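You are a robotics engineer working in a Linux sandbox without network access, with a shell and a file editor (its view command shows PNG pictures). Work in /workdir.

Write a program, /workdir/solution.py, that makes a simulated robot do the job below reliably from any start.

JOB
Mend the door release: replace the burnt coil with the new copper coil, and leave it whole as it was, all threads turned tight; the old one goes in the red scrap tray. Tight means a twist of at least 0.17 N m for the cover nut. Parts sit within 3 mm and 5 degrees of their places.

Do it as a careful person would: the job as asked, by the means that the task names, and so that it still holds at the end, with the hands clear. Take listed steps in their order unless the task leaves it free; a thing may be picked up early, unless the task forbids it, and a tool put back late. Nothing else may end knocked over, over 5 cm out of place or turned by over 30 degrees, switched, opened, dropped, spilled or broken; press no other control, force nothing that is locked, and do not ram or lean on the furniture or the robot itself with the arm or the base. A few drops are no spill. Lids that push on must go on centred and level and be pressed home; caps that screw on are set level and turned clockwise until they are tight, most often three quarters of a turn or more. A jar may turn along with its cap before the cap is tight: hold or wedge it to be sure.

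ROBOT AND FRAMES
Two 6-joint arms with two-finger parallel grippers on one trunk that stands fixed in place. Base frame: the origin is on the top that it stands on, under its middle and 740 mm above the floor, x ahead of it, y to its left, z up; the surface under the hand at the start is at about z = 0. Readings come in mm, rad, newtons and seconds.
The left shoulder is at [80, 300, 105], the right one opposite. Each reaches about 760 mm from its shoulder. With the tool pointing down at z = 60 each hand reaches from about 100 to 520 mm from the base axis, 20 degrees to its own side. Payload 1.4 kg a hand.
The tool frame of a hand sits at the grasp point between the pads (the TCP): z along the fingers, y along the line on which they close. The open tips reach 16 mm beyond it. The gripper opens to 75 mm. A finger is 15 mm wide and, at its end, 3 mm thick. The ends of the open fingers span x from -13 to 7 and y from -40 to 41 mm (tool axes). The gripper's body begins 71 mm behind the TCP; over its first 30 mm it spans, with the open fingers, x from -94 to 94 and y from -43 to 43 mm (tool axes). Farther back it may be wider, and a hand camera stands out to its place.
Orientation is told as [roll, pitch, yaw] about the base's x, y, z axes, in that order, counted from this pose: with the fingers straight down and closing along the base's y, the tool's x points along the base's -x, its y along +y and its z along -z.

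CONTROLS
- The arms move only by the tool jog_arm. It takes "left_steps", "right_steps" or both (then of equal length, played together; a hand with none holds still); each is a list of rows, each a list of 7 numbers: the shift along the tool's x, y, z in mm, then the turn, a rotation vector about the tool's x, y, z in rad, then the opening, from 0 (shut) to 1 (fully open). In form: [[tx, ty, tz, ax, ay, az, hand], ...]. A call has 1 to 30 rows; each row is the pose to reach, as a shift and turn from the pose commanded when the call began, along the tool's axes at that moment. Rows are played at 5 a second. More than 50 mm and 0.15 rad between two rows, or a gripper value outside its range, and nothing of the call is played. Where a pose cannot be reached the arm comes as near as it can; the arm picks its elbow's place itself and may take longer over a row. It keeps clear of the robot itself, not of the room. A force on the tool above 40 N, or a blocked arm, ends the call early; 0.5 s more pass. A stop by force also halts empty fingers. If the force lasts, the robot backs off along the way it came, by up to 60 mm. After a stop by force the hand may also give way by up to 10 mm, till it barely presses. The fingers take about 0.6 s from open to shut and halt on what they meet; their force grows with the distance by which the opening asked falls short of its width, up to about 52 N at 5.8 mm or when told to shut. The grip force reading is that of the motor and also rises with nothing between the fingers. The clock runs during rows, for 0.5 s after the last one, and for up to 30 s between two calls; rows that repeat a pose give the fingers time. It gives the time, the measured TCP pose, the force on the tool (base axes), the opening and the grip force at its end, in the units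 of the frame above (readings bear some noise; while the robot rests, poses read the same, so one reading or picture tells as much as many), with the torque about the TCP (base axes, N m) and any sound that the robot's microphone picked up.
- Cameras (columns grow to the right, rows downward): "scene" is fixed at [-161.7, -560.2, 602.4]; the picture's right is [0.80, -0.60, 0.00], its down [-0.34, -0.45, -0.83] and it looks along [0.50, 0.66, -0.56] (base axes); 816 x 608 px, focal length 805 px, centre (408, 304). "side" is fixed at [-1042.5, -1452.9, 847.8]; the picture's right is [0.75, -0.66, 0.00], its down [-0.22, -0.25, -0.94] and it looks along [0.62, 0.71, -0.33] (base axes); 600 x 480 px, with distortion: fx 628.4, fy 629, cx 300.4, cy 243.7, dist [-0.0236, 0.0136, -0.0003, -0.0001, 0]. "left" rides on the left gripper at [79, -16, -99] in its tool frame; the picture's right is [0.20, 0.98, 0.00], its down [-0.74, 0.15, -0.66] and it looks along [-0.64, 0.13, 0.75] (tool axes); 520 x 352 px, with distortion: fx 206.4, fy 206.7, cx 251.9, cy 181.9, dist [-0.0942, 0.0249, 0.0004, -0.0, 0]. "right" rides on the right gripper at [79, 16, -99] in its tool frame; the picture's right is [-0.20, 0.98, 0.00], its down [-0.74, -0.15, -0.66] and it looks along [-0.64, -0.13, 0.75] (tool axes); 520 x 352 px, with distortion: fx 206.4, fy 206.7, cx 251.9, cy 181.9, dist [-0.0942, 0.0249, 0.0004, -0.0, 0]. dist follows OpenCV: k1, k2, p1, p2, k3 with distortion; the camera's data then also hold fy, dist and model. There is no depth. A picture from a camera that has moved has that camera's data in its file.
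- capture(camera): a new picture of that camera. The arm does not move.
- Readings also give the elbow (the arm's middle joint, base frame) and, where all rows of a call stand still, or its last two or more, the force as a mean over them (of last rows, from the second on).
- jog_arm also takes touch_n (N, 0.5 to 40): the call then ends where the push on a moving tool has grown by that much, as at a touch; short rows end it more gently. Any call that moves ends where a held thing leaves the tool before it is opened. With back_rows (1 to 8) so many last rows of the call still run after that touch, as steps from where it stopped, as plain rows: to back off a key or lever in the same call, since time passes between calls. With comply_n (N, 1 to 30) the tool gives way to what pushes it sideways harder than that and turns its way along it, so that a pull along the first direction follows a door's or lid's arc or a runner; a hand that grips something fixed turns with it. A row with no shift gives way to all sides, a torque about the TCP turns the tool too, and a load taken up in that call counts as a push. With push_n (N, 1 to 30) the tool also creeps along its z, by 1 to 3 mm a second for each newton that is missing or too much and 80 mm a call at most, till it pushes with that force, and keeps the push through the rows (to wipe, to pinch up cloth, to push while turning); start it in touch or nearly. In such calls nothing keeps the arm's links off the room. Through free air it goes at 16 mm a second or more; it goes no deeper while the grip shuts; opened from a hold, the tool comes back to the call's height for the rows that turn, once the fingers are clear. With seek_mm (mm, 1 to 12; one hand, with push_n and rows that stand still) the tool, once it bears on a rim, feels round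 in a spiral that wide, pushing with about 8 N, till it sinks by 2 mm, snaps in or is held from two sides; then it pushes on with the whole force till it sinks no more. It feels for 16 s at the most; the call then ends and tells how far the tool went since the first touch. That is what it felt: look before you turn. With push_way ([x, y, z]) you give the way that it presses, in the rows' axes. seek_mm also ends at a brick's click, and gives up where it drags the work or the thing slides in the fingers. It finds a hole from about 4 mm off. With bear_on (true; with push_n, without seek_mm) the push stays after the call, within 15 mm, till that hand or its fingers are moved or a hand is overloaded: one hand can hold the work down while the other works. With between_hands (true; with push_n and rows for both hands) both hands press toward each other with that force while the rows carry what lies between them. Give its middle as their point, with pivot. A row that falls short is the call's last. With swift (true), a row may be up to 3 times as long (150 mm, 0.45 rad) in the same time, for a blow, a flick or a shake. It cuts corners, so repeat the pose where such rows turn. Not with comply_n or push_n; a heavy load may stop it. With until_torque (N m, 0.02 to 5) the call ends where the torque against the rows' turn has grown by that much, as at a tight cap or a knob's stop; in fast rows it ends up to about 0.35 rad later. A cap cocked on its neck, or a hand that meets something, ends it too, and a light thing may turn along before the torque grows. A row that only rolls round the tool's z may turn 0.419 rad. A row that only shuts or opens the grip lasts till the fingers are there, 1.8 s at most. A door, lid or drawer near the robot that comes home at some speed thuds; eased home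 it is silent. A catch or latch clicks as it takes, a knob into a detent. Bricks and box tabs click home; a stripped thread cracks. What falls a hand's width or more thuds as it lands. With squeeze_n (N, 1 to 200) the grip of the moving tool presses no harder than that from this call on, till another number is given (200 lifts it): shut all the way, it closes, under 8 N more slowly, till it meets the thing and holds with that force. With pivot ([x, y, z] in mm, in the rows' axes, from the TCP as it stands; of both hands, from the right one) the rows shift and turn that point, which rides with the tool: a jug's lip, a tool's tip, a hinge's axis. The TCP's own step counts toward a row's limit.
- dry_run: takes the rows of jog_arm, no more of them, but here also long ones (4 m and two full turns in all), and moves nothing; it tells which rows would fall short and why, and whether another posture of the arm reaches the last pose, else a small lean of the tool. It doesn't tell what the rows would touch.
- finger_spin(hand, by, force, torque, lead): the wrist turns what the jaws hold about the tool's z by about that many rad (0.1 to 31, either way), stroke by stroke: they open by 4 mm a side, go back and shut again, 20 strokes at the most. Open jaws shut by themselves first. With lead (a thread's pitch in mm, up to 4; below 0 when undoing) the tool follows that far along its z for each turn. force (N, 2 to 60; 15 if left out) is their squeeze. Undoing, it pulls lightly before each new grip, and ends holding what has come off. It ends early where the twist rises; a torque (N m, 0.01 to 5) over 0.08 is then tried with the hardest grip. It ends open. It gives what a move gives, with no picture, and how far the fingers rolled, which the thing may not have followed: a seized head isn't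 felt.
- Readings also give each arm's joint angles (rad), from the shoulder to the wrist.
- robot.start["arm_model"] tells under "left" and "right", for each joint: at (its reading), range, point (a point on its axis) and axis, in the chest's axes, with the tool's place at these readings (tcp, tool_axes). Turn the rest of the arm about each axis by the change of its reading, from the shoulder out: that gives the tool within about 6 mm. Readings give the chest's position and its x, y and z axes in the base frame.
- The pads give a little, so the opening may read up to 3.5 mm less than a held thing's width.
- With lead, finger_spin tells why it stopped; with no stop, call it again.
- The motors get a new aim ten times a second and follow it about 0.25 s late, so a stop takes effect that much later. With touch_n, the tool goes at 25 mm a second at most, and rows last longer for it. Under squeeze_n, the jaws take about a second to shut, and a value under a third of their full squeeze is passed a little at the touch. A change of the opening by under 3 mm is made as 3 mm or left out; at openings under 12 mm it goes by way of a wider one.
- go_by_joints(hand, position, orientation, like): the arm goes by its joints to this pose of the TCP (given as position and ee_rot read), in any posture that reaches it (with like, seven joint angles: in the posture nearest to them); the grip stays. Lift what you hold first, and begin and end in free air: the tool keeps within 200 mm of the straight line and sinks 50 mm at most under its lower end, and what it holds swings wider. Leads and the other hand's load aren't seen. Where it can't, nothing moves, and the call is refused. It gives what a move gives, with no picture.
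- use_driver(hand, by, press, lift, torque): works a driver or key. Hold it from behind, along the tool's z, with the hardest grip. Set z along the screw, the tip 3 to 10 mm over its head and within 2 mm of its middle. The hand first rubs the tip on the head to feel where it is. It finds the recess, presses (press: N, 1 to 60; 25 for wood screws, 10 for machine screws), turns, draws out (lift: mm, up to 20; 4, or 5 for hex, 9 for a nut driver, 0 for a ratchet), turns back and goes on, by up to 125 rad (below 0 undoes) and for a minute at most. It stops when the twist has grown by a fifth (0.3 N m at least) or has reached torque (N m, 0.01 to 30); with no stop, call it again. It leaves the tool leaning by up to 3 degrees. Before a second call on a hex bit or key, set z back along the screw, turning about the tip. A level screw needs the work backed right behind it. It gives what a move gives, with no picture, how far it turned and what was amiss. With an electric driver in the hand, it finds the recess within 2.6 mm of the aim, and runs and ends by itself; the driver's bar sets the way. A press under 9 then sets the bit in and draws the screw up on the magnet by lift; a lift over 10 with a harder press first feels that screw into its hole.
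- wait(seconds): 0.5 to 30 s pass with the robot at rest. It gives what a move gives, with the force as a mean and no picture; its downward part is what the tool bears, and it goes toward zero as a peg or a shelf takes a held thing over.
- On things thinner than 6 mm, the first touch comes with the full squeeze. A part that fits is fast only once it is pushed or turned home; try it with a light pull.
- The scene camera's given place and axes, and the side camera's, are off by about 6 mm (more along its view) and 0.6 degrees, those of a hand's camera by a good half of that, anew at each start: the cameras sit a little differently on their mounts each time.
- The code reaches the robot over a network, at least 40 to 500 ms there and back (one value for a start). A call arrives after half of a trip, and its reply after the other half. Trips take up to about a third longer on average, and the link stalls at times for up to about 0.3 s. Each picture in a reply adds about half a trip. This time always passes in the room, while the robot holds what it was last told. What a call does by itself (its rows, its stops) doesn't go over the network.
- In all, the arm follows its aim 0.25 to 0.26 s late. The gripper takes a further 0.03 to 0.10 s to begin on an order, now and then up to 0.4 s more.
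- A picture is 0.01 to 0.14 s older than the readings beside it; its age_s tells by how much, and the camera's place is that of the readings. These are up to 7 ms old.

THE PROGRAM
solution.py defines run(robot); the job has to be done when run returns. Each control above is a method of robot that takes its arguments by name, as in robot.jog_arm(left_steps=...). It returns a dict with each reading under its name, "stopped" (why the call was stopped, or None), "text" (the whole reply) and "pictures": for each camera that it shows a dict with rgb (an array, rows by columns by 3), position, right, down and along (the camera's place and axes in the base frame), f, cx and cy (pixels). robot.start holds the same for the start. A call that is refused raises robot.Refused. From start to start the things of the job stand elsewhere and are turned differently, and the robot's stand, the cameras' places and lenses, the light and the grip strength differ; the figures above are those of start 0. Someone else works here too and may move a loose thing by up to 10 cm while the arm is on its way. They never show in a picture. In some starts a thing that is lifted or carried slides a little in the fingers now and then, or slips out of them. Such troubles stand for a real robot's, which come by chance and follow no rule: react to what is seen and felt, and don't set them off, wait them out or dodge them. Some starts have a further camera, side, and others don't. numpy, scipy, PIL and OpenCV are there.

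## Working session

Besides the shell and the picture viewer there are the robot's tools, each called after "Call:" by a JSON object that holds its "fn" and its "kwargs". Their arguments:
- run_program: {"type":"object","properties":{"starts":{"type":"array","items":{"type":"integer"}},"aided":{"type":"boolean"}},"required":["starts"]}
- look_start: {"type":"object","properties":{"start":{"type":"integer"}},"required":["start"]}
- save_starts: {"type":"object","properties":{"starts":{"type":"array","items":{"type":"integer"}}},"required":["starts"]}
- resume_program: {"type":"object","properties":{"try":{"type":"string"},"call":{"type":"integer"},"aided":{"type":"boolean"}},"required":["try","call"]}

Start 0 reads:
time_s: 0.0
left_position: [399.7, 291.2, 110.9]
left_ee_rot: [-0.02, -0.003, 0.005]
left_contact_force: [-0.1, 0.6, 0.0]
left_ft_torque: [0.01, -0.04, -0.01]
left_grip_width: 75.0
left_grasp_force: 0.1
left_joint angles: [0.014, 0.433, 0.0, 1.353, 1.353, 1.552, 0.019]
left_elbow: [190.9, 298.1, 344.8]
right_position: [400.3, -293.4, 122.2]
right_ee_rot: [0.022, 0.005, 0.019]
right_contact_force: [-1.0, -0.1, 0.4]
right_ft_torque: [-0.01, -0.02, 0.0]
right_grip_width: 75.0
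right_grasp_force: 0.0
right_joint angles: [0.01, 0.447, 0.0, 1.288, 1.412, 1.548, -0.009]
right_elbow: [193.9, -299.0, 343.0]
chest position: [0.1, 0.1, 105.0]
chest axes: [[1.0, 0.0, 0.0], [0.0, 1.0, 0.0], [0.0, 0.0, 1.0]]
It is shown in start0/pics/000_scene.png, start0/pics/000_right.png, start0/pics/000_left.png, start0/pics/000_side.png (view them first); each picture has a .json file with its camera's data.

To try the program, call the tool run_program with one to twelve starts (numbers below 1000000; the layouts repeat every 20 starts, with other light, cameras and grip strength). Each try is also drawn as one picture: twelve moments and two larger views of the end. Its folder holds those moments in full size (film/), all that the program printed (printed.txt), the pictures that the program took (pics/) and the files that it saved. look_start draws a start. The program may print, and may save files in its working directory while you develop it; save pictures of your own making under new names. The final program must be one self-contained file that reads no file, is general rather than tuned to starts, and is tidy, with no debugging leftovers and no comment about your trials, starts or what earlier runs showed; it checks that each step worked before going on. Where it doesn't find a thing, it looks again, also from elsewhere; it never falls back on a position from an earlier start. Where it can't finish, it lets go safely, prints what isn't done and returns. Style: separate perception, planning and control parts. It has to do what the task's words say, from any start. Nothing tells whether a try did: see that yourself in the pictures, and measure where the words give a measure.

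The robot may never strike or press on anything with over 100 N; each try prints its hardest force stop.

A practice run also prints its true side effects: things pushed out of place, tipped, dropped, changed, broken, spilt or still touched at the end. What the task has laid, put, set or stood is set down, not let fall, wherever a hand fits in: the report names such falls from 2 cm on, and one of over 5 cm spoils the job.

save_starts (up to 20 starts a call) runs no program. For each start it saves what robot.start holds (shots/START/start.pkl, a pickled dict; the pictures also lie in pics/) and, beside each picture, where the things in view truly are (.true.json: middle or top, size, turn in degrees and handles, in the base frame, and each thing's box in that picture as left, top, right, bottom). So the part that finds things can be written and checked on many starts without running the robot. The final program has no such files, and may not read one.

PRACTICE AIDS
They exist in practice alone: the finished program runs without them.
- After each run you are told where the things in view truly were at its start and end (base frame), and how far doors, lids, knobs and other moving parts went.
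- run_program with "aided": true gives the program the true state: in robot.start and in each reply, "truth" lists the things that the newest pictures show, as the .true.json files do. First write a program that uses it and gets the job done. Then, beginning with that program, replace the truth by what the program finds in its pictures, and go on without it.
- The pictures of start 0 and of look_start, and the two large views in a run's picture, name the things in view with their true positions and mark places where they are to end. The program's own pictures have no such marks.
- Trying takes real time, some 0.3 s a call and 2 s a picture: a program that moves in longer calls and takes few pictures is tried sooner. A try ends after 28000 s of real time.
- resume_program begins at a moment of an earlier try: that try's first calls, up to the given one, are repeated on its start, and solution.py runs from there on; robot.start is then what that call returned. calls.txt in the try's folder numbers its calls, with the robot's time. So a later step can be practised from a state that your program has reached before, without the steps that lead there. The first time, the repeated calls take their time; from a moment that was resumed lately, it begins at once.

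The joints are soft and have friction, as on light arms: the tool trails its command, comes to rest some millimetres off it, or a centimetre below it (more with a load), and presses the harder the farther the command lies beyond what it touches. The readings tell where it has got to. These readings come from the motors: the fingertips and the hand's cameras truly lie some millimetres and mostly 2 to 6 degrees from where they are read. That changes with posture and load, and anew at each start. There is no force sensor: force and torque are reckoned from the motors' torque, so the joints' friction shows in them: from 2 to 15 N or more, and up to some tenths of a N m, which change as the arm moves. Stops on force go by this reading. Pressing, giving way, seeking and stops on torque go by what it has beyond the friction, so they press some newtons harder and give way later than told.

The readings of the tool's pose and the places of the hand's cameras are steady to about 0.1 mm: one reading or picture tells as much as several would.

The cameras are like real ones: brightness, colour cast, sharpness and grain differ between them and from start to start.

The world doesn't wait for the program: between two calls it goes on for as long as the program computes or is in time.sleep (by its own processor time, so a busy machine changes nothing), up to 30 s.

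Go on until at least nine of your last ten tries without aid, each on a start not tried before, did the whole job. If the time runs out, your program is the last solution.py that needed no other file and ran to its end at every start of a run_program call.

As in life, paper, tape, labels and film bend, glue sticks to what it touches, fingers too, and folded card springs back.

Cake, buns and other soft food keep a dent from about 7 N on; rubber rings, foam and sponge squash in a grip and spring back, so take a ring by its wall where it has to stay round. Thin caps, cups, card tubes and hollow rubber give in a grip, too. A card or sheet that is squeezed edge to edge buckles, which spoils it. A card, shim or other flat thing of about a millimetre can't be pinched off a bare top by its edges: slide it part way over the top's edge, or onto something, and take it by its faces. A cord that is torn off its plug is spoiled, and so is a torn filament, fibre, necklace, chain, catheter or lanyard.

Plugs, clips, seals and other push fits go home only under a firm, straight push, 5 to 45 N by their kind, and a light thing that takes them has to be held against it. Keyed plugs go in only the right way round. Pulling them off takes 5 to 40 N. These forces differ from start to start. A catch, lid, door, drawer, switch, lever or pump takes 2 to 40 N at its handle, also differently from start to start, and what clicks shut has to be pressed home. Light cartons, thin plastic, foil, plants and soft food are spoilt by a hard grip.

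```bash
cd /workdir; ls -laR . | head -50; cat start0/pics/*.json; nproc; free -g; python3 -V; pip list 2>/dev/null
```

```text
.:
total 16
drwxr-xr-x  4 agent agent 4096 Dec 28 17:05 .
drwxr-xr-x 22 root  root  4096 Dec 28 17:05 ..
drwxr-xr-x  2 agent agent 4096 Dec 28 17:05 pics
drwxr-xr-x  3 agent agent 4096 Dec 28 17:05 start0

./pics:
total 8
drwxr-xr-x 2 agent agent 4096 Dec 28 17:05 .
drwxr-xr-x 4 agent agent 4096 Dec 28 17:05 ..

./start0:
total 12
drwxr-xr-x 3 agent agent 4096 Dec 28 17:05 .
drwxr-xr-x 4 agent agent 4096 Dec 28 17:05 ..
drwxr-xr-x 2 agent agent 4096 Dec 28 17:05 pics

./start0/pics:
total 1812
drwxr-xr-x 2 agent agent   4096 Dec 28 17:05 .
drwxr-xr-x 3 agent agent   4096 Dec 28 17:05 ..
-rw-r--r-- 1 agent agent    272 Jan  1  1970 000_left.json
-rw-r--r-- 1 agent agent 242942 Jan  1  1970 000_left.png
-rw-r--r-- 1 agent agent    273 Jan  1  1970 000_right.json
-rw-r--r-- 1 agent agent 247686 Jan  1  1970 000_right.png
-rw-r--r-- 1 agent agent    196 Jan  1  1970 000_scene.json
-rw-r--r-- 1 agent agent 834716 Jan  1  1970 000_scene.png
-rw-r--r-- 1 agent agent    279 Jan  1  1970 000_side.json
-rw-r--r-- 1 agent agent 495758 Jan  1  1970 000_side.png
{"position": [321.4, 275.8, 210.6], "right": [-0.2083, 0.9778, -0.0199], "down": [0.7341, 0.1698, 0.6574], "along": [0.6463, 0.1223, -0.7533], "f": 206.4, "cx": 251.9, "cy": 181.9, "fy": 206.7, "dist": [-0.0942, 0.0249, 0.0004, -0.0, 0], "model": "radial", "age_s": 0.043}{"position": [321.4, -280.4, 222.0], "right": [0.1833, 0.9828, 0.0211], "down": [0.7439, -0.1527, 0.6506], "along": [0.6426, -0.1035, -0.7591], "f": 206.4, "cx": 251.9, "cy": 181.9, "fy": 206.7, "dist": [-0.0942, 0.0249, 0.0004, -0.0, 0], "model": "radial", "age_s": 0.051}{"position": [-161.7, -560.2, 602.4], "right": [0.7977, -0.603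, 0.0], "down": [-0.3368, -0.4456, -0.8295], "along": [0.5002, 0.6617, -0.5585], "f": 805.1, "cx": 408.0, "cy": 304.0, "age_s": 0.041}{"position": [-1042.5, -1452.9, 847.8], "right": [0.7493, -0.6622, 0.0], "down": [-0.2216, -0.2507, -0.9424], "along": [0.6241, 0.7061, -0.3346], "f": 628.4, "cx": 300.4, "cy": 243.7, "fy": 629.0, "dist": [-0.0236, 0.0136, -0.0003, -0.0001, 0], "model": "radial", "age_s": 0.038}2
               total        used        free      shared  buff/cache   available
Mem:               3           0           3           0           0           3
Swap:              0           0           0
Python 3.13.15
```

View /workdir/start0/pics/000_scene.png

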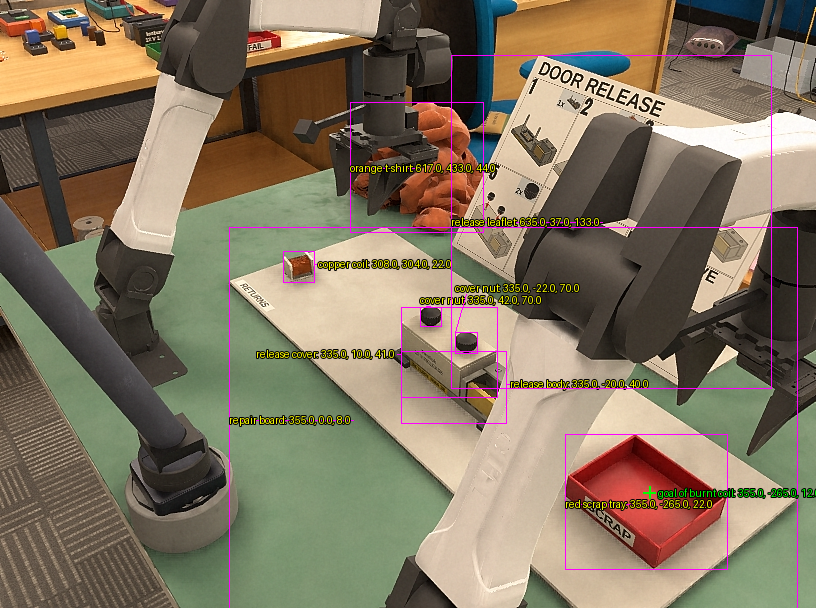

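View /workdir/start0/pics/000_right.png

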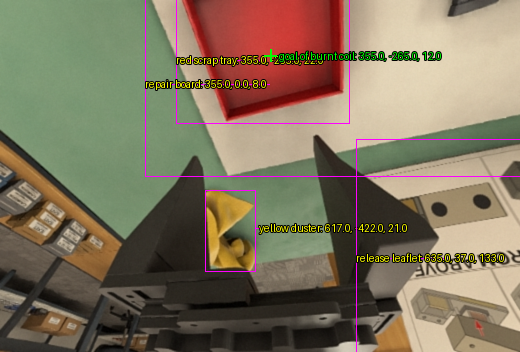

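View /workdir/start0/pics/000_left.png

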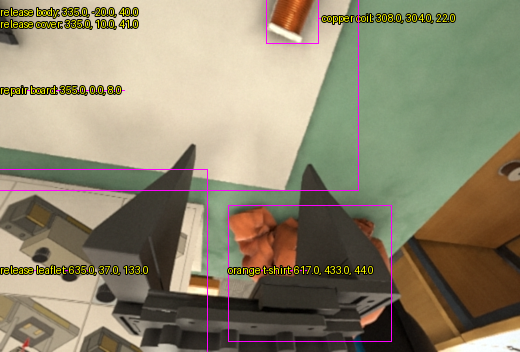

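View /workdir/start0/pics/000_side.png

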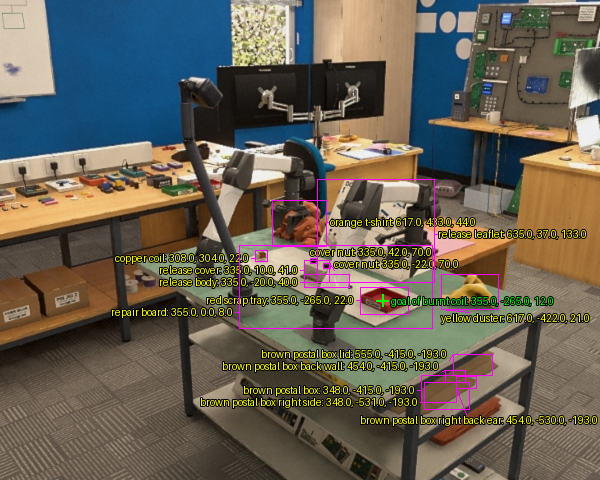

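Call:
{"fn": "save_starts", "kwargs": {"starts": [0,1,2,3,4,5,6,7,8,9,10,11,12,13,14,15,16,17,18,19]}}

```text
shots/0: start.pkl, pics/000_scene.true.json, pics/000_right.true.json, pics/000_left.true.json, pics/000_side.true.json
shots/1: start.pkl, pics/000_scene.true.json, pics/000_right.true.json, pics/000_left.true.json, pics/000_side.true.json
shots/2: start.pkl, pics/000_scene.true.json, pics/000_right.true.json, pics/000_left.true.json, pics/000_side.true.json
shots/3: start.pkl, pics/000_scene.true.json, pics/000_right.true.json, pics/000_left.true.json, pics/000_side.true.json
shots/4: start.pkl, pics/000_scene.true.json, pics/000_right.true.json, pics/000_left.true.json, pics/000_side.true.json
shots/5: start.pkl, pics/000_scene.true.json, pics/000_right.true.json, pics/000_left.true.json, pics/000_side.true.json
shots/6: start.pkl, pics/000_scene.true.json, pics/000_right.true.json, pics/000_left.true.json, pics/000_side.true.json
shots/7: start.pkl, pics/000_scene.true.json, pics/000_right.true.json, pics/000_left.true.json, pics/000_side.true.json
shots/8: start.pkl, pics/000_scene.true.json, pics/000_right.true.json, pics/000_left.true.json, pics/000_side.true.json
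shots/9: start.pkl, pics/000_scene.true.json, pics/000_right.true.json, pics/000_left.true.json, pics/000_side.true.json
shots/10: start.pkl, pics/000_scene.true.json, pics/000_right.true.json, pics/000_left.true.json, pics/000_side.true.json
shots/11: start.pkl, pics/000_scene.true.json, pics/000_right.true.json, pics/000_left.true.json, pics/000_side.true.json
shots/12: start.pkl, pics/000_scene.true.json, pics/000_right.true.json, pics/000_left.true.json, pics/000_side.true.json
shots/13: start.pkl, pics/000_scene.true.json, pics/000_right.true.json, pics/000_left.true.json, pics/000_side.true.json
shots/14: start.pkl, pics/000_scene.true.json, pics/000_right.true.json, pics/000_left.true.json, pics/000_side.true.json
shots/15: start.pkl, pics/000_scene.true.json, pics/000_right.true.json, pics/000_left.true.json, pics/000_side.true.json
shots/16: start.pkl, pics/000_scene.true.json, pics/000_right.true.json, pics/000_left.true.json, pics/000_side.true.json
shots/17: start.pkl, pics/000_scene.true.json, pics/000_right.true.json, pics/000_left.true.json, pics/000_side.true.json
shots/18: start.pkl, pics/000_scene.true.json, pics/000_right.true.json, pics/000_left.true.json, pics/000_side.true.json
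shots/19: start.pkl, pics/000_scene.true.json, pics/000_right.true.json, pics/000_left.true.json, pics/000_side.true.json
```

```bash
cd /workdir; ls shots/0 shots/0/pics; cat shots/0/pics/000_scene.true.json; python3 -c "
import pickle
d=pickle.load(open('shots/0/start.pkl','rb'))
for k,v in d.items():
    if k=='pictures':
        for c,p in v.items(): print(c,{a:(b if a!='rgb' else b.shape) for a,b in p.items()})
    else: print(k,repr(v))
"; python3 -c "
import numpy, scipy, cv2, PIL; print(numpy.__version__, scipy.__version__, cv2.__version__, PIL.__version__)
import importlib
for m in ['matplotlib','torch','sklearn','mujoco','numba','skimage']:
    try: importlib.import_module(m); print(m,'ok')
    except Exception as e: print(m,'no')
"; which gcc g++ cc
```

```text
shots/0:
pics
start.pkl

shots/0/pics:
000_left.json
000_left.png
000_left.true.json
000_right.json
000_right.png
000_right.true.json
000_scene.json
000_scene.png
000_scene.true.json
000_side.json
000_side.png
000_side.true.json
{"time_s": 0.0, "things": [{"name": "copper coil", "centre": [308.0, 304.0, 22.0], "size": [36.0, 26.0, 28.0], "yaw": 171.0, "tilt": 0, "foot_top_z": [8.0, 36.0], "box": [283, 251, 314, 282]}, {"name": "release cover", "centre": [335.0, 10.0, 41.0], "size": [108.0, 54.0, 42.0], "yaw": -90.0, "tilt": 0, "foot_top_z": [20.0, 62.0], "box": [401, 307, 497, 397]}, {"name": "cover nut", "centre": [335.0, 42.0, 70.0], "size": [23.0, 23.0, 16.0], "yaw": -90.0, "tilt": 0, "foot_top_z": [62.0, 78.0], "box": [420, 307, 441, 326]}, {"name": "cover nut", "centre": [335.0, -22.0, 70.0], "size": [23.0, 23.0, 16.0], "yaw": -90.0, "tilt": 0, "foot_top_z": [62.0, 78.0], "box": [455, 332, 477, 353]}, {"name": "red scrap tray", "top": [355.0, -265.0, 12.0], "size": [100.0, 90.0], "yaw": -90.0}, {"name":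 "red scrap tray", "centre": [355.0, -265.0, 22.0], "size": [110.0, 100.0, 28.0], "yaw": -90.0, "tilt": 0, "foot_top_z": [8.0, 36.0], "box": [565, 434, 727, 569]}, {"name": "orange t-shirt", "centre": [617.0, 433.0, 44.0], "corners": [[680.0, 508.0, 62.0], [527.0, 504.0, 3.0], [552.0, 285.0, 7.0], [702.0, 332.0, 2.0]], "top_z": 144.0, "own_corners": [[523.0, 425.0, 4.0], [627.0, 452.0, 2.0], [536.0, 304.0, 12.0], [548.0, 492.0, 1.0]], "lies_open": 0.12, "neck": [727.0, 401.0, 4.0], "box": [350, 102, 483, 232]}, {"name": "yellow duster", "centre": [617.0, -422.0, 21.0], "corners": [[561.0, -332.0, 1.0], [511.0, -394.0, 15.0], [621.0, -503.0, 6.0], [702.0, -378.0, 1.0]], "top_z": 60.0, "own_corners": [[702.0, -378.0, 1.0], [663.0, -466.0, 1.0], [667.0, -451.0, 3.0], [561.0, -332.0, 1.0]], "lies_open": 0.22}, {"name": "release body", "centre": [335.0, -20.0, 40.0], "size": [170.0, 54.0, 64.0], "yaw": -90.0, "tilt": 0, "foot_top_z": [8.0, 72.0], "box": [401, 351, 506, 423]}, {"name": "repair board", "centre": [355.0, 0.0, 8.0], "size": [700.0, 270.0, 16.0], "yaw": -90.0, "tilt": 0, "foot_top_z": [0.0, 16.0], "box": [229, 227, 797, 608]}, {"name": "brown postal box", "centre": [348.0, -415.0, -193.0], "size": [183.0, 163.0, 3.0], "yaw": -90.0, "tilt": 0, "foot_top_z": [-195.0, -192.0]}, {"name": "release leaflet", "centre": [635.0, 37.0, 133.0], "size": [420.0, 193.0, 265.0], "yaw": -90.0, "tilt": 0, "foot_top_z": [0.0, 265.0], "box": [451, 55, 771, 388]}, {"name": "brown postal box back wall", "centre": [454.0, -415.0, -193.0], "moves": "turns", "axis": [0.0, -1.0, 0.0], "pivot": [430.0, -415.0, -193.0], "now": -0.0, "shut_open": [90.0, 0.0]}, {"name": "brown postal box lid", "centre": [555.0, -415.0, -193.0], "moves": "turns", "axis": [0.0, -1.0, 0.0], "pivot": [478.0, -415.0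, -193.0], "now": 0.0, "shut_open": [90.0, 0.0]}, {"name": "brown postal box right side", "centre": [348.0, -531.0, -193.0], "moves": "turns", "axis": [-1.0, 0.0, 0.0], "pivot": [348.0, -506.0, -193.0], "now": 0.0, "shut_open": [90.0, 0.0]}, {"name": "brown postal box right back ear", "centre": [454.0, -530.0, -193.0], "handles": [[474.0, -526.0, -193.0]], "moves": "turns", "axis": [0.0, -1.0, 0.0], "pivot": [427.0, -531.0, -193.0], "now": 0.0, "shut_open": [90.0, 0.0]}]}stopped None
text 'time_s: 0.0\nleft_position: [399.7, 291.2, 110.9]\nleft_ee_rot: [-0.02, -0.003, 0.005]\nleft_contact_force: [-0.1, 0.6, 0.0]\nleft_ft_torque: [0.01, -0.04, -0.01]\nleft_grip_width: 75.0\nleft_grasp_force: 0.1\nleft_joint angles: [0.014, 0.433, 0.0, 1.353, 1.353, 1.552, 0.019]\nleft_elbow: [190.9, 298.1, 344.8]\nright_position: [400.3, -293.4, 122.2]\nright_ee_rot: [0.022, 0.005, 0.019]\nright_contact_force: [-1.0, -0.1, 0.4]\nright_ft_torque: [-0.01, -0.02, 0.0]\nright_grip_width: 75.0\nright_grasp_force: 0.0\nright_joint angles: [0.01, 0.447, 0.0, 1.288, 1.412, 1.548, -0.009]\nright_elbow: [193.9, -299.0, 343.0]\nchest position: [0.1, 0.1, 105.0]\nchest axes: [[1.0, 0.0, 0.0], [0.0, 1.0, 0.0], [0.0, 0.0, 1.0]]'
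time_s 0.0
left_position [399.7, 291.2, 110.9]
left_ee_rot [-0.02, -0.003, 0.005]
left_contact_force [-0.1, 0.6, 0.0]
left_ft_torque [0.01, -0.04, -0.01]
left_grip_width 75.0
left_grasp_force 0.1
left_joint angles [0.014, 0.433, 0.0, 1.353, 1.353, 1.552, 0.019]
left_elbow [190.9, 298.1, 344.8]
right_position [400.3, -293.4, 122.2]
right_ee_rot [0.022, 0.005, 0.019]
right_contact_force [-1.0, -0.1, 0.4]
right_ft_torque [-0.01, -0.02, 0.0]
right_grip_width 75.0
right_grasp_force 0.0
right_joint angles [0.01, 0.447, 0.0, 1.288, 1.412, 1.548, -0.009]
right_elbow [193.9, -299.0, 343.0]
chest position [0.1, 0.1, 105.0]
chest axes [[1.0, 0.0, 0.0], [0.0, 1.0, 0.0], [0.0, 0.0, 1.0]]
scene {'position': array([-161.7, -560.2,  602.4]), 'right': array([ 0.7977, -0.603 ,  0.    ]), 'down': array([-0.3368, -0.4456, -0.8295]), 'along': array([ 0.5002,  0.6617, -0.5585]), 'f': 805.1, 'cx': 408.0, 'cy': 304.0, 'age_s': 0.041, 'rgb': (608, 816, 3)}
right {'position': array([ 321.4, -280.4,  222. ]), 'right': array([0.1833, 0.9828, 0.0211]), 'down': array([ 0.7439, -0.1527,  0.6506]), 'along': array([ 0.6426, -0.1035, -0.7591]), 'f': 206.4, 'cx': 251.9, 'cy': 181.9, 'fy': 206.7, 'dist': array([-0.0942,  0.0249,  0.0004, -0.    ,  0.    ]), 'model': 'radial', 'age_s': 0.051, 'rgb': (352, 520, 3)}
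left {'position': array([321.4, 275.8, 210.6]), 'right': array([-0.2083,  0.9778, -0.0199]), 'down': array([0.7341, 0.1698, 0.6574]), 'along': array([ 0.6463,  0.1223, -0.7533]), 'f': 206.4, 'cx': 251.9, 'cy': 181.9, 'fy': 206.7, 'dist': array([-0.0942,  0.0249,  0.0004, -0.    ,  0.    ]), 'model': 'radial', 'age_s': 0.043, 'rgb': (352, 520, 3)}
side {'position': array([-1042.5, -1452.9,   847.8]), 'right': array([ 0.7493, -0.6622,  0.    ]), 'down': array([-0.2216, -0.2507, -0.9424]), 'along': array([ 0.6241,  0.7061, -0.3346]), 'f': 628.4, 'cx': 300.4, 'cy': 243.7, 'fy': 629.0, 'dist': array([-0.0236,  0.0136, -0.0003, -0.0001,  0.    ]), 'model': 'radial', 'age_s': 0.038, 'rgb': (480, 600, 3)}
arm_model {'left': {'at': [0.01414, 0.43267, 0.00017, 1.35228, 1.35228, 1.55195, 0.01902], 'range': [[-2.58309, 3.01942], [-1.53589, 2.05949], [0.0, 0.0], [0.03491, 3.05433], [-1.53589, 1.53589], [0.03491, 3.10669], [-2.05949, 2.05949]], 'point': [[60.0, 300.0, -40.9], [80.0, 299.7, 0.0], [80.0, 299.7, 0.0], [190.7, 298.1, 239.7], [442.8, 294.5, 246.2], [482.6, 294.0, 172.4], [443.3, 293.9, 136.9]], 'axis': [[0.0, 0.0, -1.0], [0.0142, 0.9999, 0.0], [0.0, 0.0, 0.0], [0.0142, 0.9999, 0.0], [0.0142, 0.9999, 0.0], [0.9999, -0.0142, 0.0043], [-0.004, 0.0189, 0.9998]], 'slides': [False, False, False, False, False, False, False], 'tcp': [399.8, 291.2, 5.8], 'tool_axes': [[-1.0, -0.0049, -0.0039], [-0.0048, 0.9998, -0.0189], [0.004, -0.0189, -0.9998]]}, 'right': {'at': [0.00977, 0.4468, 0.0, 1.28823, 1.41127, 1.54846, -0.00925], 'range': [[-2.58309, 3.01942], [-1.53589, 2.05949], [0.0, 0.0], [0.03491, 3.05433], [-1.53589, 1.53589], [0.03491, 3.10669], [-2.05949, 2.05949]], 'point': [[60.0, -300.0, -40.9], [80.0, -299.8, 0.0], [80.0, -299.8, 0.0], [194.1, -298.7, 238.1], [445.6, -296.2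, 257.2], [484.7, -295.8, 183.1], [445.1, -295.4, 148.0]], 'axis': [[0.0, 0.0, 1.0], [-0.0098, 1.0, 0.0], [0.0, 0.0, 0.0], [-0.0098, 1.0, 0.0], [-0.0098, 1.0, 0.0], [-0.9999, -0.0098, 0.0048], [-0.005, 0.0223, -0.9997]], 'slides': [False, False, False, False, False, False, False], 'tcp': [400.4, -293.4, 17.2], 'tool_axes': [[-0.9998, -0.019, 0.0046], [-0.0189, 0.9996, 0.0224], [-0.005, 0.0223, -0.9997]]}}
2.3.5 1.16.1 4.12.0 12.3.0
matplotlib no
torch no
sklearn no
mujoco ok
numba no
skimage nowhich: no gcc in (/usr/local/sbin:/usr/local/bin:/usr/sbin:/usr/bin:/sbin:/bin)
which: no g++ in (/usr/local/sbin:/usr/local/bin:/usr/sbin:/usr/bin:/sbin:/bin)
which: no cc in (/usr/local/sbin:/usr/local/bin:/usr/sbin:/usr/bin:/sbin:/bin)
```

```bash
cd /workdir; mkdir -p dev; cat > dev/sheet.py <<'E'
import pickle, numpy as np, cv2
for part in range(2):
    ims=[]
    for s in range(part*10,part*10+10):
        d=pickle.load(open(f'shots/{s}/start.pkl','rb'))
        im=d['pictures']['scene']['rgb'][:,:,::-1].copy()
        cv2.putText(im,str(s),(10,40),0,1.4,(0,255,255),3)
        ims.append(cv2.resize(im,(612,456),interpolation=cv2.INTER_AREA))
    ims+= [np.zeros_like(ims[0])]*2
    cv2.imwrite(f'dev/sheet{part}.png',np.vstack([np.hstack(ims[i*3:i*3+3]) for i in range(4)]))
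E
python3 dev/sheet.py; python3 - <<'E'
import json
for s in range(20):
    t=json.load(open(f'/workdir/shots/{s}/pics/000_scene.true.json'))
    print(s, type(t))
    break
E
```

```text
0 <class 'dict'>
```

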